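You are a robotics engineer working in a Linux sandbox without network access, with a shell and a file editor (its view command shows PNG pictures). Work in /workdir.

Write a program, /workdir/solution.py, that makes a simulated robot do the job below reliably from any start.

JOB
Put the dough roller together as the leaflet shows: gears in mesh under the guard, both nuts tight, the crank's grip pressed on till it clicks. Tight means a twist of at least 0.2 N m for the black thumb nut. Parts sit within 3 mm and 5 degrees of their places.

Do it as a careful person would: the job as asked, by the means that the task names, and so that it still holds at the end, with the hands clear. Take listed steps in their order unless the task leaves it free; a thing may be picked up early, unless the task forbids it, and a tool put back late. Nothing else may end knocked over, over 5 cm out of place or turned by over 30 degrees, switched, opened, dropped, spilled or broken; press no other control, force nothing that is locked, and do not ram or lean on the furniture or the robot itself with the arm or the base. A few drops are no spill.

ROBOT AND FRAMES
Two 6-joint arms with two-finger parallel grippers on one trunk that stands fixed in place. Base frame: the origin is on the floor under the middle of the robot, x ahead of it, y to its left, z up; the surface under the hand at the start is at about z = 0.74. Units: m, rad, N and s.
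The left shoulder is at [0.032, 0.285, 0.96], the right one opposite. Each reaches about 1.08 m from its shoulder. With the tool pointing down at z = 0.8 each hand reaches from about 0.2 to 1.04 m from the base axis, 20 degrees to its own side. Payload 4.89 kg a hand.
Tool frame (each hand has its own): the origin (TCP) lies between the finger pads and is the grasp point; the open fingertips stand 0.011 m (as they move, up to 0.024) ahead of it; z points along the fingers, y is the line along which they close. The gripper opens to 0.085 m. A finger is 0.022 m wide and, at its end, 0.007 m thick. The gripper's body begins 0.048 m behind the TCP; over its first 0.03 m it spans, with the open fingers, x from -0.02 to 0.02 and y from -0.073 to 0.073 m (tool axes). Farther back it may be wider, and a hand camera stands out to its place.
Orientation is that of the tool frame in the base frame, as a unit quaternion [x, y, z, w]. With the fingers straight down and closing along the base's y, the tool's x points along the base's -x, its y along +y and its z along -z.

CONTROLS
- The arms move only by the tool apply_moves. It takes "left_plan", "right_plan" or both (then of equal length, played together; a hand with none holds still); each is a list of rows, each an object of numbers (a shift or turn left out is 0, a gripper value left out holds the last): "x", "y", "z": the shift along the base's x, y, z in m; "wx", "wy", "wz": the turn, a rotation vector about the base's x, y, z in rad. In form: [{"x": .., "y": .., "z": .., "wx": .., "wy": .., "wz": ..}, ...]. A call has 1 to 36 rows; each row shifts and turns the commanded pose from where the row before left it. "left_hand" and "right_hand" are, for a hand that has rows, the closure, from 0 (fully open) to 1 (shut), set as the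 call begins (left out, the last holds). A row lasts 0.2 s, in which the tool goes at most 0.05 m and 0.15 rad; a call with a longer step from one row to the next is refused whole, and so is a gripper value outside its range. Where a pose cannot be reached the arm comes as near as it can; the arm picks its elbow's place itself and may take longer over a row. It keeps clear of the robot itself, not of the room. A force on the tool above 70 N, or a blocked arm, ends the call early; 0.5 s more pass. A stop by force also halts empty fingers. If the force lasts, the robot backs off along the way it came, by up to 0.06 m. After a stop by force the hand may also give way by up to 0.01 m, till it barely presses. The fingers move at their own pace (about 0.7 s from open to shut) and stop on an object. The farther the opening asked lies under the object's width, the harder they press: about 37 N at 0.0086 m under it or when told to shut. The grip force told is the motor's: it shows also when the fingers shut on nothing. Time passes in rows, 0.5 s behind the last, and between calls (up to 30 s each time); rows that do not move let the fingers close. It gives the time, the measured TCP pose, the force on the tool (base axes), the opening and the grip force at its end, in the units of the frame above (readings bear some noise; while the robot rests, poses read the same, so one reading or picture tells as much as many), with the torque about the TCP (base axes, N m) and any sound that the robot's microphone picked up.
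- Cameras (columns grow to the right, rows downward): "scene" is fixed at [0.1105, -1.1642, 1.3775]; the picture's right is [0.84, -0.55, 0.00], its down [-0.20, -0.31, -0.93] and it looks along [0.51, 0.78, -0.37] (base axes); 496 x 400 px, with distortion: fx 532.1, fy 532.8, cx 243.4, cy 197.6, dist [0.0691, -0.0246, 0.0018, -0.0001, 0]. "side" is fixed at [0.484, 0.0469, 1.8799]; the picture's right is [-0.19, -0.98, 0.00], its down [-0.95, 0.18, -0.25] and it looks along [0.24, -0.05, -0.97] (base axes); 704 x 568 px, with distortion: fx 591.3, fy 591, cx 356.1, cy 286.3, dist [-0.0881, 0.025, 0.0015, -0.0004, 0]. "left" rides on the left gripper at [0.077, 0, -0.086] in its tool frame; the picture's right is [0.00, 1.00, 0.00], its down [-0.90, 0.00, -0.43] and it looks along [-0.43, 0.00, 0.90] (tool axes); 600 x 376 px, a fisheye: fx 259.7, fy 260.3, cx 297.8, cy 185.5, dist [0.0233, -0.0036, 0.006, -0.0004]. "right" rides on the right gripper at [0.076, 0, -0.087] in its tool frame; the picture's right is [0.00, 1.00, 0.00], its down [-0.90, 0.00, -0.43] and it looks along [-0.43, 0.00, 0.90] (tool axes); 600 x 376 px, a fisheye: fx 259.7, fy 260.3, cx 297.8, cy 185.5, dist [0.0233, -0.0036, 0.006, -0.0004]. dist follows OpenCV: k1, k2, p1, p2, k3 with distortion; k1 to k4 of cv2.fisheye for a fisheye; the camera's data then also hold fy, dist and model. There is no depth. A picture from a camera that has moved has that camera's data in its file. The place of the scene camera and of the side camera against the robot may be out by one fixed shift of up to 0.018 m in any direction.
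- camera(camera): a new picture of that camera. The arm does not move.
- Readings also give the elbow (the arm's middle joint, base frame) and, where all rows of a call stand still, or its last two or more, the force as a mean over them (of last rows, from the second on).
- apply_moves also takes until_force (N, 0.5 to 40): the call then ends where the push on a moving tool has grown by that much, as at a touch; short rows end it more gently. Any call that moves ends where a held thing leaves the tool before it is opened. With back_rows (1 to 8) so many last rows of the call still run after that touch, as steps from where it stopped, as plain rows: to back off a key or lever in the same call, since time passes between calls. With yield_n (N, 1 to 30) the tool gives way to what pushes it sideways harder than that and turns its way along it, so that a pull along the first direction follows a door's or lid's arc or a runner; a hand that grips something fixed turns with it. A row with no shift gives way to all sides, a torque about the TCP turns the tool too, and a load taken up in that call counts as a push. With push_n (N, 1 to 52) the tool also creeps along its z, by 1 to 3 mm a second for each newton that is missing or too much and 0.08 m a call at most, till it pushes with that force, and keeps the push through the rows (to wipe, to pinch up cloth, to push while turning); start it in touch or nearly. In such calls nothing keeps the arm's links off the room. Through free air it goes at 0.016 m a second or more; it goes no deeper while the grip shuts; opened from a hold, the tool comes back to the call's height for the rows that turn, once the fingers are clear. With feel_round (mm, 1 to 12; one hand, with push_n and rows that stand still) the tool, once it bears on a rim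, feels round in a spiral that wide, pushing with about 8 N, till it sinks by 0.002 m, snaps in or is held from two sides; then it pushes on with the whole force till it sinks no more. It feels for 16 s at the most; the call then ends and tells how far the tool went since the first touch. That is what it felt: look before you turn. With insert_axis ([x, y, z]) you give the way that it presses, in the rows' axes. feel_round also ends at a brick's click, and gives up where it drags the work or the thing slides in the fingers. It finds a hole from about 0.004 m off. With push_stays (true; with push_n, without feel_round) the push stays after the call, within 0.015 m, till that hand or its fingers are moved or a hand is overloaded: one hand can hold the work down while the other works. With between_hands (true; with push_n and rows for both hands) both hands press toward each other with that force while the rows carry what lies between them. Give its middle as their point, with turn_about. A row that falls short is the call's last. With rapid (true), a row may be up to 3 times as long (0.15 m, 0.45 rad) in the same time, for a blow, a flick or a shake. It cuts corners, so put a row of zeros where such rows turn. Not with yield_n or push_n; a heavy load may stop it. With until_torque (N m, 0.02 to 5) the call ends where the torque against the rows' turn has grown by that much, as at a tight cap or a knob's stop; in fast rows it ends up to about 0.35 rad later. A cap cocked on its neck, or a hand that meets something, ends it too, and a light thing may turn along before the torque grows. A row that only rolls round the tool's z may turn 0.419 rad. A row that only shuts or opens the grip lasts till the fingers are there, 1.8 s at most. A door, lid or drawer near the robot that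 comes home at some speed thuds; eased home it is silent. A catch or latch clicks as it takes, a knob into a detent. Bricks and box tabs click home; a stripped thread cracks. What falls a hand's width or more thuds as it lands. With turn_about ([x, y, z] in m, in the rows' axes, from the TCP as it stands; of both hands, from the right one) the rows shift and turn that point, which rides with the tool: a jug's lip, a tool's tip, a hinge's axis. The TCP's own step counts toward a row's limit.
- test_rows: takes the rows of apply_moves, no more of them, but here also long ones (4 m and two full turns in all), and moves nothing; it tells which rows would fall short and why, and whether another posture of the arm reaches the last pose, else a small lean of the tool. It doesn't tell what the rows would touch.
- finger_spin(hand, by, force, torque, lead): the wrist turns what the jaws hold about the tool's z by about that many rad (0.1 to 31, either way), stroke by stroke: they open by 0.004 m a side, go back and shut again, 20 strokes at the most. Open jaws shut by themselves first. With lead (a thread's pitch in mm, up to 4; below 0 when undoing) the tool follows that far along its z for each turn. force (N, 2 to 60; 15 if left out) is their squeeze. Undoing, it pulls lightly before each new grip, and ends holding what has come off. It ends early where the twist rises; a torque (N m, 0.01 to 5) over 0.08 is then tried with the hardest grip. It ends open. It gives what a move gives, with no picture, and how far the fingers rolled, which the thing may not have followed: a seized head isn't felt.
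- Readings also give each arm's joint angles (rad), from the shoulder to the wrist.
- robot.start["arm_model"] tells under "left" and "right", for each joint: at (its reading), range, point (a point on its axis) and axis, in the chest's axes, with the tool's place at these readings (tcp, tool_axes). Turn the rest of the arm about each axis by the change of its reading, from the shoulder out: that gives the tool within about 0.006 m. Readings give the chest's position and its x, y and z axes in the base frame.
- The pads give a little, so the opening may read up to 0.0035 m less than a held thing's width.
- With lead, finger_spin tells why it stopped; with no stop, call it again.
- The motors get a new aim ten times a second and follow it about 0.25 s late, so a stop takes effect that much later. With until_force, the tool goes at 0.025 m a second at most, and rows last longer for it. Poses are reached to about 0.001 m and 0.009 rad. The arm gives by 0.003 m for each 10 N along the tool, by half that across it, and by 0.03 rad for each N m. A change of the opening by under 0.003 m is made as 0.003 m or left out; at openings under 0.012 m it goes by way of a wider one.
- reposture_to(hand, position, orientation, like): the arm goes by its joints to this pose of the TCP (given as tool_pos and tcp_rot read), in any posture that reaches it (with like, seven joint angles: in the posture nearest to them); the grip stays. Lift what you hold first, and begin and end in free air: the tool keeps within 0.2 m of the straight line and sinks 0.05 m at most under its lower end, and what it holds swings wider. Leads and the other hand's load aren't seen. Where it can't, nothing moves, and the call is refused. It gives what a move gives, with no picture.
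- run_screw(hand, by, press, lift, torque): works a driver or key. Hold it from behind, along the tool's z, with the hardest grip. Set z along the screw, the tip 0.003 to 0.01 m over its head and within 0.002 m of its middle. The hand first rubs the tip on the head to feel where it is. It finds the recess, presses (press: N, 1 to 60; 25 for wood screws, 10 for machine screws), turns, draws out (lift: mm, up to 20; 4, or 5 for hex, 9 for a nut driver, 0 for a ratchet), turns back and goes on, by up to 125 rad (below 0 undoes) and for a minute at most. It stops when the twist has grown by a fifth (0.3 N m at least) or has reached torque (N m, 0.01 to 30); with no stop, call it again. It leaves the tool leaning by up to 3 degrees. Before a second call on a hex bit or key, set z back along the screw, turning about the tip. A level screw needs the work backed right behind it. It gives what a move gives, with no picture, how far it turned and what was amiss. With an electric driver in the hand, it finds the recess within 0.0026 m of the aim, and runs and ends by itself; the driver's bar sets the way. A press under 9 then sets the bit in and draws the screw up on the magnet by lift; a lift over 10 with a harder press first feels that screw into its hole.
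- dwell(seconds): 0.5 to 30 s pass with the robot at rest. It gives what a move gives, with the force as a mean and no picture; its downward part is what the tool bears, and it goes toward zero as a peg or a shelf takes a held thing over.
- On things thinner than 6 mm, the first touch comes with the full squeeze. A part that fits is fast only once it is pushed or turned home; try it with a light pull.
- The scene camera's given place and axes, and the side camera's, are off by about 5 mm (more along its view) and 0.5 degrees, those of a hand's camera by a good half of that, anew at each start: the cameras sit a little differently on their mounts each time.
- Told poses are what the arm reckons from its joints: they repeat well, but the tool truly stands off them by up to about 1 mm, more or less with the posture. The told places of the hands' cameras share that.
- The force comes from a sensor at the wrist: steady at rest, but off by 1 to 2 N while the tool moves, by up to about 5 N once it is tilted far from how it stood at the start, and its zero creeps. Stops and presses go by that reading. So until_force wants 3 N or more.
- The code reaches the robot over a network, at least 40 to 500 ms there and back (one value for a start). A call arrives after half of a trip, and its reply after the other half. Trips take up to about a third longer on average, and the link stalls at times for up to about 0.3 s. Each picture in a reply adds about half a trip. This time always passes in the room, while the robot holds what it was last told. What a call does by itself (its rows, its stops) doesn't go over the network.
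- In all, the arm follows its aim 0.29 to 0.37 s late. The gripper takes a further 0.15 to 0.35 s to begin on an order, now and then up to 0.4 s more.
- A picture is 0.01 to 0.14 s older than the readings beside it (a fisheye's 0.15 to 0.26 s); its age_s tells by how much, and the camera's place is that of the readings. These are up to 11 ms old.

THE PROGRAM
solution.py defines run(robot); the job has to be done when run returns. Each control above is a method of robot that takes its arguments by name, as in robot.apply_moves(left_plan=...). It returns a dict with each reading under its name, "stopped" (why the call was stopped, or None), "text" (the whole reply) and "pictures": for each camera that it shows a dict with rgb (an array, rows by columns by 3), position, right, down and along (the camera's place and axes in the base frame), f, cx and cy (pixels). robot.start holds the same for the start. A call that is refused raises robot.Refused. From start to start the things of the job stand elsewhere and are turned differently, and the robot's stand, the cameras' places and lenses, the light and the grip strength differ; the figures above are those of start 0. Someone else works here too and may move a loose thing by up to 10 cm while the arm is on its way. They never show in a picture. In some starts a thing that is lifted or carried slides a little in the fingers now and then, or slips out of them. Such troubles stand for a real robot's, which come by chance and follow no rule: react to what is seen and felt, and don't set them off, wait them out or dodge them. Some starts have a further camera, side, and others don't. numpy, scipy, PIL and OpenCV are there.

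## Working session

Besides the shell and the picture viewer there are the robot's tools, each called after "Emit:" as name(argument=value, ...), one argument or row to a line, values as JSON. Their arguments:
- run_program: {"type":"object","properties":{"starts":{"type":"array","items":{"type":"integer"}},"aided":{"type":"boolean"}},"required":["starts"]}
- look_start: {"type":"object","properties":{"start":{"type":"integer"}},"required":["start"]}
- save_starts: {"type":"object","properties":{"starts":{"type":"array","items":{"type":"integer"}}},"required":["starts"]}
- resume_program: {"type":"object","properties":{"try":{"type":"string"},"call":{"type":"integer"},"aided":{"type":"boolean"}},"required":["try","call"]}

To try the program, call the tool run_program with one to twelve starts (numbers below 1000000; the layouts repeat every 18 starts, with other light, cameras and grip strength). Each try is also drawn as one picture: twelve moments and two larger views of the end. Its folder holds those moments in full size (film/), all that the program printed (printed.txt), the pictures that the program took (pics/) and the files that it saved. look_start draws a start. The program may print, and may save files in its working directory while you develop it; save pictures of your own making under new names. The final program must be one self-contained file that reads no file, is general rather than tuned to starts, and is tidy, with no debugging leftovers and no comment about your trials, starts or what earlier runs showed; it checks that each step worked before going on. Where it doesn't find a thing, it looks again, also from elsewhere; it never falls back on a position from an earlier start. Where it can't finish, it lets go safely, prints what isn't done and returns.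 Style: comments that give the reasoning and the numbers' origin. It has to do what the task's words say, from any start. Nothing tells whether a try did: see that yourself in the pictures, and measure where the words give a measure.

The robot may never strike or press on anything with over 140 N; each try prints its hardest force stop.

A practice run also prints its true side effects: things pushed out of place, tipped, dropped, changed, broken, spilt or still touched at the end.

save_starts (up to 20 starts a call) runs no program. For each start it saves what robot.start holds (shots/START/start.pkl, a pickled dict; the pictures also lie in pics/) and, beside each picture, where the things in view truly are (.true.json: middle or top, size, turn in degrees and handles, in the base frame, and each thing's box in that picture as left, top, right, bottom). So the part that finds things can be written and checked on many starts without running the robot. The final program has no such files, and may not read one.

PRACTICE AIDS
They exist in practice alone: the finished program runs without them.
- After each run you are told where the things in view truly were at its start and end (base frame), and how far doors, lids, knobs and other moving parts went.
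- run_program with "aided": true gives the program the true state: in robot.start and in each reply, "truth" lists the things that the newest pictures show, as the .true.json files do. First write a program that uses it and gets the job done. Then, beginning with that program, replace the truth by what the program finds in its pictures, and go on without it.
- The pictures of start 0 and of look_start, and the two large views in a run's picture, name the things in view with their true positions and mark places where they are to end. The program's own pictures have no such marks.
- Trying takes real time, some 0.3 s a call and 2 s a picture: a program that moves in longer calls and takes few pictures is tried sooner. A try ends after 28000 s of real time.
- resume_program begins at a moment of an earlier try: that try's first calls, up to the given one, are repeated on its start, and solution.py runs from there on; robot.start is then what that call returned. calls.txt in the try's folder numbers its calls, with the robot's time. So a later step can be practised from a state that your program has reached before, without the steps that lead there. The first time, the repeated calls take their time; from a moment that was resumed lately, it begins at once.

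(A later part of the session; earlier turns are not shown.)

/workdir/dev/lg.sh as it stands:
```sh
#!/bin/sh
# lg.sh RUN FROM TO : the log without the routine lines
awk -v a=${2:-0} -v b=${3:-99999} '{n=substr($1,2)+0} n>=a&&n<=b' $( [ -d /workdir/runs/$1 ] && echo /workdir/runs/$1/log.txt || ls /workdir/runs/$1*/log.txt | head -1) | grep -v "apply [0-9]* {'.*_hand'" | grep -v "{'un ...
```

```bash
cd /workdir; cat src/m_eyes.py
```

```text
# ---------------------------------------------------------------------------------------------
# Looking
# ---------------------------------------------------------------------------------------------

class Eyes:
    """Finds the things, and measures them from close by."""

    # Each hand's looks over its own half of the table: x, |y|, and the tool's lean and roll.
    SURVEY = ((0.42, 0.42, 0, 0), (0.62, 0.46, 0, -70), (0.78, 0.38, 15, -130),
              (0.78, 0.1, 15, 140), (0.62, 0.12, 0, 60), (0.42, 0.1, 0, 0))
    # At this height the fingers pass well over the leaflet.
    SURVEY_HEIGHT = 1.12
    # Shares of a kind's clarity: above SURE it is the real thing, below DOUBTFUL it is not,
    # and from close by LIKELY is enough.
    SURE, LIKELY, DOUBTFUL = 0.75, 0.6, 0.4

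    def __init__(self, arms, world, mover):
        self.arms, self.world, self.mover, self.kinds = arms, world, mover, world.kinds

    def _survey(self, attempt):
        views = []
        for hand, (x, y, lean, roll) in itertools.product(HANDS, self.SURVEY):
            tool = shift(x, -y, self.SURVEY_HEIGHT) @ turn(EY, -lean) @ turn(EZ, -roll - 70 * attempt) @ DOWN
            with contextlib.suppress(Setback):
                self.mover.go(hand, MIRROR[hand] @ tool @ MIRROR[hand])
                views.append(self.mover.look(hand))
        return views

    def _beside_frame(self, attempt):
        """Steep views of the table on both sides of the frame, each time from somewhat elsewhere."""
        views = []
        for side, (x, y) in itertools.product((1, -1), ((-0.12, 0.18), (-0.1, 0.42), (0.14, 0.42), (0.14, 0.18))):
            target = self.world.frame.pose[:3, 3] + (x, side * (y + 0.08 * (attempt % 2)), 0)
            with contextlib.suppress(Setback):
                views.append(self.mover.look_at(target, 0.38, (70 - 10 * attempt, 85), unlike=views[-1:],
                                                through=self.world.things))
        return views

    def views_of(self, thing, count, distance, elevations, hands=HANDS, unlike=()):
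        """Views of a thing by one hand, each from another side."""
        views = []
        through = [thing] + self.world.fitted * (thing is self.world.frame)
        for _ in range(count):
            views.append(self.mover.look_at(thing.middle, distance, elevations, hands, [*unlike, *views], through))
            hands = (views[0].name,)
        return views

    def get_bearings(self):
        """Finds frame and leaflet, and calibrates the cameras on the frame. Returns the views."""
        world, unseen = self.world, self.world.unseen
        for attempt in range(3):
            world.things, world.unseen = [], unseen
            self.arms.mounts.update({hand: np.eye(4) for hand in HANDS})
            views = self._survey(attempt)
            for kind in (self.kinds.frame, self.kinds.leaflet):
                found = world.search(kind, Overhead(views, FLOOR, *world.AREA), [kind.first_rest], 4)
                world.things += [thing for thing in found[:1] if thing.quality > self.DOUBTFUL * kind.clarity]
            # A leaflet that three surveys do not show is not in the arms' way.
            if world.all(self.kinds.frame) and (world.all(self.kinds.leaflet) or attempt == 2):
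                frame, world.unseen = world.frame, []
                close = [view for hand in HANDS[::-1] for view in self.views_of(frame, 6, 0.33, (40, 60, 80), (hand,))]
                frame.pose = calibrate(frame.kind.shape, frame.pose, close, world.items(frame), self.arms.mounts)
                qualities = [judge(frame.kind, frame.pose, [view], world.items(frame))[0] for view in close]
                if np.percentile(qualities, 20) > self.LIKELY * frame.kind.clarity:
                    return views + close
        raise Setback("the frame is nowhere to be seen")

    def take_stock(self, views):
        """Finds all loose parts, and the boards that some of them lie on."""
        world, kinds = self.world, self.kinds
        for attempt in range(4):
            views = views[-24:] + (self._survey(attempt) if attempt == 2 else []) + self._beside_frame(attempt)
            overhead = Overhead(views, FLOOR, *world.AREA)
            for kind, count in kinds.stock:
                # Only the tall guard topples by itself; for the others that is a late resort.
                rests = [kind.first_rest] + (kind.rests if kind is kinds.guard or attempt > 1 else [])
                tries = count + 6 + 25 * attempt
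                for thing in world.search(kind, overhead, rests, tries) if len(world.all(kind)) < count else ():
                    if len(world.all(kind)) < count and thing.quality > self.DOUBTFUL * kind.clarity:
                        world.things.append(thing)
                        if thing.quality < self.SURE * kind.clarity and not self._confirm(thing, rests):
                            world.things.remove(thing)
            missing = [kind.name for kind, count in kinds.stock if len(world.all(kind)) < count]
            if not missing:
                self._tell_rollers(views)
                self._find_boards(overhead)
                world.mark_bounds()
                return
        raise Setback("not found: " + ", ".join(missing))

    def _tell_rollers(self, views):
        """The drive roller is the one that shows more of a hexagon beyond its shaft."""
        def lead(thing):
            others = self.world.items(thing)
            best = best_views(thing.kind, thing.pose, views, others, 8)
            drive, top = (judge(kind, thing.pose, best, others)[1] for kind in (self.kinds.drive, self.kinds.top))
            return drive - top
        max(self.world.all(self.kinds.top), key=lead).kind = self.kinds.drive

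    def _find_boards(self, overhead):
        """The boards are mostly hidden, so the parts on them hint at where they are."""
        world, kinds = self.world, self.kinds
        drive, top, plate = (grounded(world.all(kind)[0].pose) for kind in (kinds.drive, kinds.top, kinds.plate))
        hints = {kinds.rack: [T @ shift(y=y) for T in (drive, top) for y in (-0.036, 0.036)],
                 kinds.board: [plate @ S @ shift(0.045) for S in kinds.plate.turns]}
        for kind, poses in hints.items():
            world.things += world.search(kind, overhead, [kind.first_rest], 2, hints=map(grounded, poses))[:1]

    def _close_views(self, thing):
        return self.views_of(thing, 2, 0.25 + 0.6 * thing.kind.shape.radius, (50, 70))

    def _confirm(self, thing, rests):
        try:
            return self.measure(thing, self._close_views(thing), 8, rests)
        except Setback:
            return False

    def measure(self, thing, views, off, rests=None):
        """Fits a thing that lies on the table, within off (mm); tells whether the views bear it out."""
        kind, T, rests = thing.kind, thing.pose, rests or [thing.kind.first_rest, *thing.kind.rests]
        if thing is self.world.frame:
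            T, rests = grounded(T), ()
        # Earlier views count for no more than one good new one, in case they were misread.
        T, quality, lead = refine(kind, T, views, self.world.items(thing), off, rests,
                                  4 if thing.fallen else 0.15, min(thing.lead, 30))
        if quality > self.LIKELY * kind.clarity:
            self.world.move(thing, T)
            thing.lead = lead
            if thing.fallen:
                self._lay_flat(thing, views, quality)
        return quality > self.LIKELY * kind.clarity

    def _lay_flat(self, thing, views, quality):
        """A few views leave a fallen part's height and tilt loose. It lies flat, if that matches about as well."""
        kind, others = thing.kind, self.world.items(thing)
        flat = kind.laid(thing.pose, FLOOR + self.world.ground(thing.middle[None], [thing])[0])
        distance, angle = kind.misfit(flat, thing.pose)
        if distance < 4 * MM and angle < 12:
            flat = fit(kind.shape, flat, views, others, (2, 2, 0.15, 0.15, 0.15, 4), (2, 1))
            L('  flat', round(distance * 1e3, 1), round(angle, 1), round(judge(kind, flat, views, others)[0] / quality, 2))  #DBG
            fits_in = sunk(apply(flat, kind.spheres[:, :3]), others) < 2.5 * MM
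            if fits_in and judge(kind, flat, views, others)[0] > 0.9 * quality:
                self.world.move(thing, flat)

    def _gone(self, thing, views):
        """Whether a thing is missing from its place, as far as the views show that place well."""
        kind, others = thing.kind, self.world.items(thing)
        points = apply(thing.pose, some(kind.patches[0][1], 20))
        views = [view for view in views if view.worth > 0.7 and view.pixels_per_metre(thing.middle) > 600
                 and view.free(points, others).mean() > 0.7]
        return bool(views) and refine(kind, thing.pose, views, others, 3)[1] < self.DOUBTFUL * kind.clarity

    def inspect(self, thing):
        """Measures a thing from close by, and finds whatever has been moved in its neighbourhood."""
        views = [] if thing.fallen else self._close_views(thing)
        if thing.fallen or not self.measure(thing, views, 8):
            views = self.find_again(thing)
        if thing.kind in (self.kinds.drive, self.kinds.top):
            rolls = np.arange(0, 360 / len(thing.kind.turns), 7.5)
            thing.pose = fit_roll(thing.kind, thing.pose, views, self.world.items(thing), rolls)
        for other in [self.world.frame, *self.world.loose]:
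            if other is not thing and self._gone(other, views):
                with contextlib.suppress(Setback):
                    self.find_again(other)

    def find_again(self, thing):
        """Looks for a thing round its last place, then everywhere. Returns close views of it."""
        world, kind, last = self.world, thing.kind, thing.pose
        without, views, thing.lead = [thing] + world.fitted * (thing is world.frame), [], 0

        def search(views, reach):
            area = (thing.middle[:2] - reach, thing.middle[:2] + reach) if reach else world.AREA
            found = world.search(kind, Overhead(views, FLOOR, *area), [kind.first_rest, *kind.rests], 8, without,
                                 [thing.pose], thing.fallen)
            return [other.pose for other in found if other.quality > self.DOUBTFUL * kind.clarity]

        for attempt in range(4):
            if attempt < 2:
                with contextlib.suppress(Setback):
                    views += self.views_of(thing, 3, 0.36, (60, 75, 88), unlike=views)
            else:
                views = self._survey(attempt) + self._beside_frame(attempt - 2)
            # If the first search was in vain, the part may have been knocked askew.
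            thing.fallen |= attempt > 0 and thing is not world.frame
            for T in search(views, 0.3 * (attempt < 2))[:3]:
                world.move(thing, T)
                with contextlib.suppress(Setback):
                    close = self._close_views(thing)
                    if thing.fallen:
                        # Only from close by does it show which of its sides a small part has come to lie on.
                        thing.pose = (search(close + views, kind.shape.radius + 0.05) + [T])[0]
                    if self.measure(thing, close, 8):
                        return close
                world.move(thing, last)
        raise Missing(f"the {kind.name} is nowhere to be seen")

    def hexagon_roll(self):
        """How far (degrees) the drive roller is turned from having a flat of its hexagon on top."""
        world, shape, views = self.world, Shape(hexagon(), step=1), []
        drive, rolls, supports = world.all(self.kinds.drive)[0], np.arange(-30, 30, 1.5), 0
        for distance in (0.19, 0.21, 0.23):
            target = apply(world.frame.pose @ DRIVE_SEAT, shape.middle + (-0.008, 0, 0))
            views.append(self.mover.look_at(target, distance, (30, 45, 60), unlike=views, through=[drive]))
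            # Each view has its own small error of place, so only the turns are pooled.
            self.locate_frame(views[-1])
            others, seat = world.items(drive), world.frame.pose @ DRIVE_SEAT
            poses = [fit(shape, seat @ turn(EX, roll), views[-1:], others, (1.5, 1, 1, 0.01, 0.3, 0.3),
                         (2, 1.5, 1, 0.7), seat[:3, :3]) for roll in rolls]
            supports += np.array([edge_support(shape, T, views[-1], others)[0].sum() for T in poses])
        return rolls[ndimage.gaussian_filter1d(supports, 2, mode="wrap").argmax()]

    def locate_frame(self, view):
        """Corrects the frame's pose to what this camera sees from this posture."""
        frame = self.world.frame
        others = self.world.items(frame)
        samples = len(view.visible_edges(frame.kind.shape, frame.pose, others)[0])
        # Its height and level give by as much as the arm's told pose may be off.
        give = 1.5, 1.5, 0.7, 0.07, 0.07, 0.3
        T = fit(frame.kind.shape, grounded(frame.pose), [view], others, give, (3, 2, 1, 0.7))
        matches = judge(frame.kind, T, [view], others)[0] > self.DOUBTFUL * frame.kind.clarity
        # Of some 1000 edge samples, a few do for a correction; it takes more to show that it has gone.
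        if samples > 200 and not matches:
            raise Setback("the frame is not where it was")
        if samples > 60 and matches:
            self.world.move(frame, T)

    def _fit_held(self, hand, views):
        """The held part's quality and pose in the views, and whether it may have slid in the fingers."""
        (thing, in_hand), tool = self.mover.loads[hand], views[0].tool
        kind, others = thing.kind, self.world.items(thing) + [self.mover.gripper(hand)]
        pads = shift(z=finger_lead(views[0].opening) - 0.01)
        pivot = (inverse(in_hand) @ pads)[:3, 3]

        def fitted(start, give, reaches):
            T = fit(kind.shape, tool @ start, views, others, give, reaches, tool[:3, :3], pivot)
            score = sum(credit(kind, T, view, others) for view in views)
            return score, judge(kind, T, views, others)[0] / kind.clarity, T

        # Between the pads it can shift and swing, but hardly go across them. Only two views fix all of that.
        give = (2, 0.5, 0.7, 1, 2, 1) if len(views) == 1 else (3, 1, 3, 1.5, 5, 1.5)
        score, quality, T = fitted(in_hand, give, (3, 2, 1, 0.7))
        slides = [pads @ at(x, 0, z) @ turn(EY, swing) @ inverse(pads)
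                  for x, z, swing in itertools.product((-6, 0, 6), (0, 5, 10), (-10, 0, 10))]
        rivals, around = [], tool @ in_hand
        # A long slide is followed from one best find to the next.
        for _ in range(3):
            rivals += [fitted(slide @ inverse(tool) @ around, (3, 0.5, 3, 1, 6, 1), (4, 3, 2, 1, 0.7))
                       for slide in slides]
            last, (best, _, around) = around, max(rivals, key=lambda rival: rival[0])
            if best < score + 10 or kind.misfit(last, around)[0] < 5 * MM:
                break
        _b = max(rivals, key=lambda rival: rival[0])  #DBG
        # With more freedom a fit is always a little better; a slide has to be clearly so by both measures.
        better = [rival for rival in rivals if rival[1] > quality + 0.08]
        plain = [rival for rival in better if rival[0] > score + 10 + 0.05 * abs(score)]
        _b = max(plain or better or [_b], key=lambda rival: rival[0]); L('  HELD', len(views), round(score), round(_b[0]), 'SLID' * bool(plain) or 'doubt' * bool(better), np.r_[1e3, 1e3, 1e3, 57.3, 57.3, 57.3] * (twist_between(T @ shift(*kind.shape.middle), _b[2] @ shift(*kind.shape.middle)) @ np.kron(np.eye(2), tool[:3, :3])), round(quality, 2), round(_b[1], 2))  #DBG
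        _, quality, T = max(plain, key=lambda rival: rival[0], default=(score, quality, T))
        return quality, T, bool(better)

    def _side_view(self, hand, view, bound_for):
        """The other hand's picture of what this one holds. Its camera is aligned on the frame as the
        first view shows that, so that the errors of both arms drop out."""
        frame, thing = self.world.frame, self.mover.loads[hand][0]
        points = apply(thing.pose, thing.kind.spheres[:, :3])
        postures = joints_for(hand, np.array([view.tool, bound_for]))
        side = self.mover.look_at(points, 0.2, (20, 35, 50), (OTHER[hand],), [view] * 3, [thing], postures)
        if unit(side.camera[:3, 3] - thing.middle) @ unit(view.camera[:3, 3] - thing.middle) > 0.85:
            raise Setback("the side view is too like the first")
        others = self.world.items(frame) + [self.mover.gripper(hand)]
        T = fit(frame.kind.shape, frame.pose, [side], others, (2, 2, 2, 0.15, 0.15, 0.3), (4, 3, 2, 1, 0.7))
        if judge(frame.kind, T, [side], others)[0] < self.DOUBTFUL * frame.kind.clarity:
            raise Setback("the side view does not show the frame")
        L('  side', side.n, (side.camera[:3, 3] - thing.middle) @ frame.pose[:3, :3] * 1e3, np.r_[1e3, 1e3, 1e3, 57.3, 57.3, 57.3] * twist_between(frame.pose, T))  #DBG
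        side.slack = inverse(side.camera) @ frame.pose @ inverse(T) @ side.camera
        return side

    def locate_held(self, hand, view, bound_for=None, twice=False):
        """Corrects the pose of the held part in the hand: it may have slid or swung between the pads.

        The hand's own camera cannot tell much about shifts along its line of sight. So if asked, or in
        doubt, the other hand looks too, clear of the tool's way to the pose that it is bound_for."""
        thing, _ = self.mover.loads[hand]
        quality, T, slid = self._fit_held(hand, [view])
        if bound_for is not None and (twice or slid or quality < self.LIKELY):
            with contextlib.suppress(Setback):
                quality, T, _ = self._fit_held(hand, [view, self._side_view(hand, view, bound_for)])
        if quality < self.DOUBTFUL:
            raise Setback(f"the {thing.kind.name} does not sit in the hand as it should")
        thing.pose = T
        self.mover.loads[hand] = thing, inverse(view.tool) @ T

    def crank_roll(self, crank, view):
        """How far (degrees) the crank, which sits on its hexagon, is turned from hanging straight down."""
        frame, others = self.world.frame.pose, self.world.items(crank)
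        known = roll_of(inverse(frame) @ crank.pose)
        rivals = [fit(crank.kind.shape, frame @ crank_seat(known + by), [view], others, (0.5, 0.3, 0.3, 4, 0.2, 0.2),
                      (3, 2, 1, 0.7), frame[:3, :3], (0, 0, 0)) for by in range(-9, 10, 3)]
        rolls = np.array([roll_of(inverse(frame) @ T) for T in rivals])
        qualities, weights = np.array([judge(crank.kind, T, [view], others) for T in rivals]).T
        L('  crank', round(known, 1), rolls, weights, qualities.max() / crank.kind.clarity)  #DBG
        # A view that hardly shows the crank's arm changes nothing.
        best = (weights - 0.5 * np.abs(rolls - known)).argmax()
        return rolls[best] if qualities[best] > self.LIKELY * crank.kind.clarity and weights[best] > 10 else known

    def refutes(self, view, thing):
        """Whether many edges that the view ought to show of a thing are missing, even some millimetres off."""
        shape, others = thing.kind.shape, self.world.items(thing)
        T = fit(shape, thing.pose, [view], others, (2, 2, 2, 1, 1, 1), (4, 3, 2, 1))
        return (edge_support(shape, T, view, others)[0] - 0.4).sum() < -30

    def view_of_fitted(self, thing, unlike):
        """A close view of the uppermost piece of a fitted part, from another side than the views in unlike."""
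        corners = apply(thing.pose, thing.kind.shape.corners)
        target = np.r_[thing.middle[:2], corners[:, 2].max()]
        # Low views show a part's height best, but the hand cannot come down to those near the table.
        elevations = (25, 40) if target[2] > FLOOR + 0.1 else (40, 55, 75)
        return self.mover.look_at(target, 0.24, elevations, unlike=unlike, through=[thing])

    def locate_fitted(self, thing, view, seats):
        """Fits a part on the frame, starting from each of the seats; notes the best pose and returns its quality."""
        frame, others = self.world.frame.pose, self.world.items(thing)
        rivals = [frame @ seat for seat in seats]
        # The second fit lets a rival get all the way from a seat that is some millimetres off.
        for reaches in ((3, 2, 1), (1.5, 1, 0.7)):
            rivals = [fit(thing.kind.shape, T, [view], others, (1, 1, 1, 3, 1, 1), reaches, frame[:3, :3])
                      for T in rivals]
        qualities, weights = np.array([judge(thing.kind, T, [view], others) for T in rivals]).T
        # The first seat is the expected one: another has to be clearly better, the more so if it is turned.
        turns = np.array([gap_between(seat, seats[0])[1] for seat in seats])
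        best = (weights - 3 * (np.arange(len(seats)) > 0) - turns).argmax()
        self.world.move(thing, rivals[best])
        # A pose that is nearly hidden may match well by chance.
        return qualities[best] * ramp(weights[best], 0, 12)
```

```bash
cd /workdir; dev/lg.sh 038_start130 510 732 200
```

```text
[512] frame q1.11 [-0.84 0.48 0.26] [-0.01 -0.02 -0.02]
[512] fitted dough table q1.21 [0.56 0.33 0.47] [ 0. -0.35 -0.24] seat [ 0.56 -59.67 15.47]
[512] STEP do crank t=1824.2 cpu126
[514] frame q1.04 [ 0.09 0.14 -0.09] [-0. 0.02 0.02]
[516] frame q1.08 [ 0.42 -1.19 0.01] [ 0.02 -0.02 0.01]
[518] frame q1.03 [-0.33 0.49 -0.08] [-0.01 0.01 0.02]
[518] hexagon roll -16.5
[522] measure crank [520, 522] True q1.14 lead116 [0.5 0.3 0.03] [ 0. -0.03 -0.1 ]
[522] grab left crank lean0 w23.9 play9 [0. 0. 5.]
[525] measure crank [525] True q1.18 lead84 [-0.36 -0.15 -0.01] [-0.01 -0. -0.12]
[529] set_down left [561.83 -36.26 740. ]
[532] HELD 1 18 19 [-0.02 -0.01 0.03 -0.03 0.03 0.01] 0.82 0.82
[532] held q0.82 [ 0.73 -0.15 -0.39] [-0.25 0.53 -0.52]
[534] . apply 22 {'uf': 5.0} t=1889.9 F[ 0.7 -0.7 0.2] M[ 0.08 0.12 -0.05] w24.0 stopped in row 21 (left hand): FORCE
[541] measure crank [539, 541] True q0.91 lead86 [-0.27 0.18 -0.02] [ 0.01 -0.01 0.58]
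[541] grab right crank lean30 w23.9 play9 [2. 0. 9.54]
[545] measure crank [545] True q0.94 lead95 [-1.64 -0.93 -0.01] [-0.01 0.01 -0.27]
[551] frame q1.27 [-0.61 1.69 0.44] [0. 0. 0.36]
[551] HELD 1 22 22 [-0.91 -0.04 1.16 0.03 -0.27 -0.05] 0.83 0.82
[551] held q0.83 [0.34 0.08 0.13] [-0.05 0.26 -0.3 ]
[554] settle 3 [ 0.19 -0.04 -0.43] [0.04 0.27 0.13]
[555] frame q1.25 [ 0.08 -0.37 -0.24] [-0. -0.01 -0.17]
[555] HELD 1 22 22 [-0.94 -0.02 1.19 -0.01 -0.26 -0.01] 0.84 0.81
[555] held q0.84 [-0.04 -0.05 -0.01] [ 0.01 -0.01 -0.1 ]
[558] settle 3 [-0.05 0.28 -0.02] [ 0.11 -0.19 0.04]
[560] frame q1.21 [-0.05 0.34 0.38] [0. 0. 0.11]
[560] HELD 1 21 23 [ 2.24 0.06 -3.43 0.06 1.25 -0. ] 0.81 0.84
[562] side 562 [ 24.97 239.41 84.51] [ 0.03 0.39 -0.02 0.01 -0. -0.12]
[562] HELD 2 53 51 [-0.07 0.08 0.06 0.21 -0.05 0.04] 0.9 0.9
[562] held q0.90 [-0.34 -0.07 0.58] [-0.61 -0.38 -0.24]
[565] settle 3 [-0.26 -0.16 -0.05] [ 0.19 -0.18 0.35]
[566] frame q1.22 [-0.27 -0.04 -0.15] [ 0.01 0. -0.16]
[566] HELD 1 20 20 [-2.72 -0.08 1.79 0.08 0.7 -0.07] 0.77 0.77
[566] held q0.77 [-0.08 0.14 -0.06] [ 0.14 0.15 -0.14]
[567] settle 1 [0.14 0.33 0.27] [-0.09 0.13 -0.14]
[568] . apply 29 {'uf': 8.0} t=1974.8 F[-0.2 -3.8 -2. ] M[0.14 0.01 0.07] w24.0 stopped in row 14 (right hand): FORCE
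[568] enter [0. 0. 0. 0.] 15.3
[570] frame q1.23 [ 0.19 -0.37 -0.34] [-0.02 0. -0.09]
[570] HELD 1 23 22 [-2.38 -0.05 1.5 -0.01 0.76 -0.01] 0.8 0.76
[572] side 572 [ 23.82 239.94 83.37] [1.33 0.7 0.94 0.05 0.01 0.05]
[572] HELD 2 46 46 [-0.22 0.17 0.11 0.13 -0.03 0.19] 0.84 0.82
[572] held q0.84 [-1.14 -0.16 0.18] [-0.17 -0.72 -0.16]
[575] settle 3 [ 0.18 -0.46 -0.2 ] [0.17 0.02 0.16]
[576] frame q1.27 [ 0.32 -0.18 0.05] [ 0. 0. -0.07]
[576] HELD 1 18 21 [-2.87 -0.1 2. 0.1 0.84 -0.11] 0.8 0.76
[576] held q0.80 [0.69 0.12 0.07] [ 0.12 0.31 -0.02]
[577] settle 1 [ 0.23 -0.41 -0.22] [ 0.33 -0. -0.11]
[578] . apply 29 {'uf': 8.0} t=1994.8 F[-0.4 -3.5 -1.1] M[0.18 0. 0.07] w24.0 stopped in row 12 (right hand): FORCE
[578] enter [0. 0. 0. 0.] 16.0
[580] frame q1.24 [-0. -0.05 -0. ] [-0. 0. -0.04]
[580] HELD 1 23 22 [-2.59 -0.06 1.61 0.01 0.88 -0.05] 0.8 0.78
[582] side 582 [ 23.51 240.47 83.51] [1.54 0.41 0.44 0.06 0.01 0.06]
[582] HELD 2 53 56 [ 0.14 0.03 -0.06 0.06 -0.01 0.04] 0.86 0.87
[582] held q0.86 [-0.44 -0.08 -0.12] [-0.29 -0.23 0.01]
[585] settle 3 [0.32 0.2 0.84] [ 0.14 -0.13 0.05]
[586] frame q1.18 [-0.46 -0.26 -0.04] [-0.01 -0. -0.05]
[586] HELD 1 18 21 [-2.51 -0.09 1.61 0.05 0.8 -0.13] 0.78 0.78
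[586] held q0.78 [ 0.5 0.1 -0.03] [ 0.31 0.23 -0.02]
[589] settle 3 [ 0.36 0.01 -0.06] [0.04 0.12 0.07]
[590] . apply 29 {'uf': 8.0} t=2016.5 F[-0.1 -2.9 -0.8] M[0.13 0.02 0.09] w24.0 stopped in row 13 (right hand): FORCE
[590] enter [ 0. 0. 0. 61.09] 15.6
[592] frame q1.19 [0.36 0.17 0.03] [-0. -0. 0.01]
[592] HELD 1 22 21 [-0.29 -0.03 0.34 -0.03 -0.06 -0.03] 0.78 0.78
[594] side 594 [ 23.94 240.7 83.52] [1.49 0.6 0.19 0.04 0.01 0.09]
[594] HELD 2 56 57 [ 0.11 -0.01 -0.06 -0.02 -0. 0.01] 0.87 0.87
[594] held q0.87 [-0.47 0.08 0.03] [-0.14 -0.13 -0.05]
[596] settle 2 [-0.31 0.12 -0.42] [ 0.13 0.05 -0.1 ]
[597] frame q1.12 [-0.56 0.08 0.21] [ 0. -0. -0.19]
[597] HELD 1 20 22 [-2.34 -0.05 1.59 0.07 0.74 -0.07] 0.84 0.85
[597] held q0.84 [0.26 0.2 0.02] [ 0.12 0.23 -0.15]
[600] settle 3 [ 0.24 0.19 -0.59] [0.18 0.05 0.18]
[601] . apply 29 {'uf': 8.0} t=2036.9 F[ 0.3 -3.8 -1.5] M[0.17 0.02 0.1 ] w24.0 stopped in row 13 (right hand): FORCE
[601] enter [ 0. 0. 0. -61.09] 15.2
[603] frame q1.16 [ 0.24 -0.11 -0.12] [ 0. -0. 0.01]
[603] HELD 1 25 23 [-0.52 -0.04 0.68 -0.03 -0.2 -0.04] 0.87 0.84
[605] side 605 [ 23. 240.37 83.95] [1.57 0.81 0.11 0.03 0.01 0.09]
[605] HELD 2 51 52 [ 0.06 0.01 -0.03 0.02 -0.04 0.01] 0.87 0.88
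[605] held q0.87 [-0.3 0.01 -0.45] [-0.07 -0.44 -0.05]
[608] settle 3 [ 0.28 -0.24 -0.2 ] [0.09 0.11 0.09]
[609] frame q1.29 [ 0.2 -0.33 -0.12] [-0.01 0.01 0.08]
[609] HELD 1 20 18 [-0.54 -0.07 -0.38 0.08 0.92 -0.15] 0.73 0.76
[609] held q0.73 [0.3 0.15 0.17] [ 0.13 0.34 -0.03]
[610] settle 1 [ 0.07 -0.12 -0.06] [-0. -0.05 0.04]
[611] . apply 29 {'uf': 8.0} t=2056.2 F[ 0.1 -3.1 -0.8] M[0.13 0.05 0.13] w24.0 stopped in row 13 (right hand): FORCE
[611] enter [ 0. 0. 0. 122.17] 16.0
[613] frame q1.27 [-0.05 0.07 0.06] [0. 0. 0.05]
[613] HELD 1 22 18 [-2.73 -0.07 1.9 0.14 0.75 -0.13] 0.79 0.75
[615] side 615 [ 23.63 241.56 83.76] [ 1.71 0.88 -0.17 0.03 0.01 -0.02]
[615] HELD 2 58 59 [-0.07 -0.04 0.05 -0.02 -0.02 -0.08] 0.87 0.87
[615] held q0.87 [-0.23 0.07 0.22] [-0.07 -0.16 0.2 ]
[618] settle 3 [-0.24 -0.26 -0.03] [-0.06 0.06 -0.29]
[619] frame q1.21 [ 0.1 0.27 -0.06] [-0. -0. -0.03]
[619] HELD 1 18 23 [ 2.01 0.01 -3.09 -0.08 1.31 -0.01] 0.8 0.82
[619] held q0.80 [ 0.21 0.11 -0.01] [ 0.09 0.19 -0.08]
[622] settle 3 [ 0.06 -0.19 -0.48] [-0.07 -0.19 -0.04]
[623] . apply 30 {'uf': 8.0} t=2078.8 F[ 0.4 -3.6 -1.1] M[0.24 0. 0.11] w24.0 stopped in row 14 (right hand): FORCE
[623] enter [ 0. 0. 0. -122.17] 15.9
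[625] frame q1.25 [-0.08 0.03 -0.11] [ 0. 0. -0.01]
[625] HELD 1 22 23 [-2.48 0.01 1.64 0.09 0.76 0.04] 0.84 0.84
[627] side 627 [ 23.42 240.58 84.12] [1.72 0.76 0.12 0.04 0. 0.09]
[627] HELD 2 55 56 [-0.1 0.03 0.08 0.06 -0.04 0.01] 0.91 0.91
[627] held q0.91 [-0.03 -0.05 -0.36] [-0.17 -0.26 0.08]
[630] settle 3 [-0.08 -1.1 -0.11] [ 0.21 0.35 -0.31]
[631] frame q1.31 [-0.22 -0.05 0.11] [ 0.01 0. -0.03]
[631] HELD 1 21 21 [-4.95 -0.03 4.51 0.05 0.49 0.05] 0.83 0.75
[631] held q0.83 [0.25 0.05 0.09] [0.14 0.34 0.02]
[634] settle 3 [ 0.63 -0.84 -0.3 ] [0.14 0.12 0.07]
[635] frame q1.31 [ 0.2 -0.01 -0.04] [-0. -0. -0.03]
[635] HELD 1 21 24 [ 2.21 -0. -3.41 0.07 1.35 -0.09] 0.81 0.82
[635] held q0.81 [ 0.02 0.06 -0.11] [0.06 0.01 0.03]
[638] settle 3 [-0.82 0.18 -0.05] [ 0.11 0.13 -0.27]
[639] . apply 29 {'uf': 8.0} t=2107.1 F[ 0.8 -3.8 -2.3] M[0.14 0.04 0.11] w24.0 stopped in row 13 (right hand): FORCE
[639] enter [0. 0. 0.9 0. ] 15.6
[641] frame q1.31 [-0. -0. 0.06] [ 0. -0. 0.02]
[641] HELD 1 27 26 [-0.64 -0.04 0.78 -0.02 -0.21 -0.04] 0.84 0.82
[643] side 643 [ 23.36 241.15 84.47] [1.53 0.97 0.39 0.03 0.01 0.04]
[643] HELD 2 57 57 [-0.08 0.06 0.06 0.1 -0.04 0.05] 0.89 0.89
[643] held q0.89 [-0.7 -0.15 -0.03] [-0.25 -0.57 0.04]
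[645] settle 2 [-0.01 -0.37 -0.25] [ 0.07 -0.24 -0.01]
[646] frame q1.32 [-0.28 0.11 0.02] [0. 0. 0.01]
[646] HELD 1 24 21 [-0.58 -0.05 -0.4 0.09 1. -0.12] 0.79 0.78
[646] held q0.79 [0.35 0.12 0.06] [ 0.17 0.28 -0.04]
[649] settle 3 [ 0.49 0.14 -0.41] [-0.22 -0.11 0.2 ]
[650] . apply 29 {'uf': 8.0} t=2127.6 F[ 0.6 -3.4 -1.4] M[0.25 0. 0.11] w24.0 stopped in row 13 (right hand): FORCE
[650] enter [ 0. 0. -0.9 0. ] 15.3
[652] frame q1.30 [ 0.23 -0.17 -0.1 ] [-0. -0. 0.05]
[652] HELD 1 26 21 [-2.66 -0.06 1.71 0.15 0.74 -0.08] 0.82 0.79
[654] side 654 [ 22.98 241.11 84.41] [1.6 0.76 0.4 0.04 0. 0.15]
[654] HELD 2 51 53 [ 0.11 0.02 -0.04 0. -0.02 0.03] 0.87 0.88
[654] held q0.87 [-0.53 -0.07 -0.14] [-0.09 -0.47 -0.03]
[657] settle 3 [ 0.67 -0.09 0.87] [-0.13 0.22 -0. ]
[658] frame q1.30 [ 0.01 -0.14 0.03] [-0. 0. -0.03]
[658] HELD 1 25 22 [-0.64 -0.06 -0.37 0.1 1.02 -0.14] 0.85 0.83
[658] held q0.85 [0.54 0.12 0.16] [0.07 0.45 0.04]
[661] settle 3 [ 0.32 -0.14 0.58] [0.06 0.05 0.1 ]
[662] . apply 30 {'uf': 8.0} t=2149.2 F[ 1.2 -3.6 -1.6] M[ 0.2 -0.01 0.04] w24.0 stopped in row 12 (right hand): FORCE
[662] enter [0. 0.9 0. 0. ] 15.4
[664] frame q1.30 [-0.05 0.17 0.02] [-0.01 -0. 0.01]
[664] HELD 1 27 23 [-0.92 -0.03 1.35 0. -0.52 -0.02] 0.83 0.81
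[666] side 666 [ 22.51 241.4 83.88] [1.4 0.81 0.16 0.07 0.01 0.06]
[666] HELD 2 57 59 [ 0.18 0.01 -0.07 0.12 0.02 -0.03] 0.9 0.91
[666] held q0.90 [-0.62 -0.11 -0.18] [-0.16 -0.49 0.06]
[668] settle 2 [-0.09 -0.35 -0.12] [0.32 0.09 0.12]
[669] frame q1.30 [ 0.1 -0.2 -0.04] [ 0.01 0. -0. ]
[669] HELD 1 23 23 [ 1.72 -0.04 -2.93 0.03 1.28 -0.11] 0.84 0.82
[669] held q0.84 [0.47 0.08 0.07] [ 0.14 0.3 -0.04]
[672] settle 3 [ 0.06 -0.2 0.15] [-0.03 -0. 0.28]
[673] . apply 29 {'uf': 8.0} t=2169.0 F[ 0.2 -3.1 -1.3] M[0.2 0.04 0.11] w24.0 stopped in row 11 (right hand): FORCE
[673] enter [ 0. -0.9 0. 0. ] 16.7
[675] SETBACK the crank does not go in < do fill fit_in enter >
[675] set_down right [561.56 -36.08 739.98]
[678] HELD 1 34 34 [ 0.29 0.04 -0.37 -0.01 0.05 0.06] 0.76 0.76
[678] held q0.76 [-0.05 0.14 -0.01] [ 0.14 -0.02 0.13]
[680] . apply 22 {'uf': 5.0} t=2194.8 F[ 0.6 -0.3 -1. ] M[ 0.13 -0.12 0.02] w24.0 stopped in row 21 (right hand): FORCE
[687] measure frame [685, 687] True q1.04 lead30 [ 0.96 1.2 -0.05] [0.03 0.01 0.26]
[687] STEP do crank t=2216.9 cpu167
[689] frame q1.07 [-0.41 1.14 0.14] [-0. 0.03 -0.06]
[691] frame q1.08 [ 0.21 -0.9 -0.13] [ 0.02 -0.01 0.02]
[693] frame q1.07 [-0.27 0.29 0. ] [-0.01 0. -0.02]
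[693] hexagon roll -13.5
[697] measure crank [695, 697] True q1.03 lead95 [ 1.35 -0.34 -0.04] [ 0. 0.01 -0.14]
[697] grab right crank lean45 w23.9 play9 [ 2.83 0. 10.17]
[700] measure crank [700] True q0.75 lead84 [-1.88 -1.69 -0.05] [ 0.01 -0.01 -0.18]
[706] frame q1.28 [-0.43 0.59 0.06] [-0.01 -0.01 -0.06]
[706] HELD 1 16 23 doubt [ 1.75 -0.01 -2.27 -0.09 1.15 -0.03] 1.18 1.38
[709] side 709 [ 18.82 211.6 141.67] [ 1.01 0.39 0.32 0.04 -0.01 0.15]
[709] HELD 2 39 42 [-0.02 0.03 0.07 0. -0.12 0.05] 1.06 1.06
[709] held q1.06 [-1.65 0.5 1.09] [-0.47 -0.05 -0.52]
[712] settle 3 [-0.18 0.33 0.02] [ 0.19 -0.13 0.16]
[713] frame q1.29 [0.04 0.05 0.14] [-0.01 -0. -0.01]
[713] HELD 1 15 18 [ 1.4 -0.03 -2.13 -0.14 1.17 -0.02] 1.18 1.25
[713] held q1.18 [0.52 0.09 0.08] [0.06 0.18 0.02]
[715] settle 2 [-0.01 -0.22 0. ] [ 0.22 -0.05 -0.21]
[717] frame q1.24 [-0.07 0.09 -0.16] [0. 0. 0.07]
[717] HELD 1 15 16 [ 0.68 -0.04 -1.43 -0.09 1.1 -0.05] 1.16 1.21
[719] side 719 [ 24.24 240.82 83.71] [ 1.29 0.59 0.35 0.01 -0. -0.04]
[719] HELD 2 51 51 [ 0.02 -0.07 -0.01 -0. -0. -0.13] 1.1 1.1
[719] held q1.10 [-0.39 0.15 0.46] [-0.13 -0.15 0.45]
[722] settle 3 [ 0.02 -0.02 0.14] [ 0.19 -0.04 -0. ]
[723] . apply 29 {'uf': 8.0} t=2317.7 F[ 0.1 -2.7 -2. ] M[0.19 0.05 0.07] w24.0 stopped in row 29 (right hand): FORCE
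[723] enter [0. 0. 0. 0.] -1.3
[725] frame q1.17 [ 0.07 -0.26 0.02] [ 0.01 -0. -0.04]
[725] crank -13.3 [-20.2 -18.36 -16.49 -13.48 -9.6 -6.83 -2.53] [ 1.23 3.84 2.89 20.8 15.28 2.81 1.87] 1.1010510526083805
[725] crank roll -13.5
[726] crank roll 0
[727] . apply 5 {'uf': 8.0} t=2331.7 F[-1.8 -9.2 -2.4] M[0.1 0.13 0.09] w24.0 
[730] frame q0.92 [ 0.2 -0.02 0.13] [-0.02 -0. 0.1 ]
[730] crank 0.1 [-6.6 -4.64 -2.47 0.16 4.24 4.26 6.51] [20.25 21.62 26.76 41.5 31.48 31.75 13.86] 1.0454605054953066
[730] crank roll 0.2
[730] fitted crank q1.07 [-0.26 -0.56 0.11] [ 0.16 -0.15 0.06] seat [-95.26 -0.56 98.21]
[730] STEP do crank's grip t=2336.4 cpu175
```

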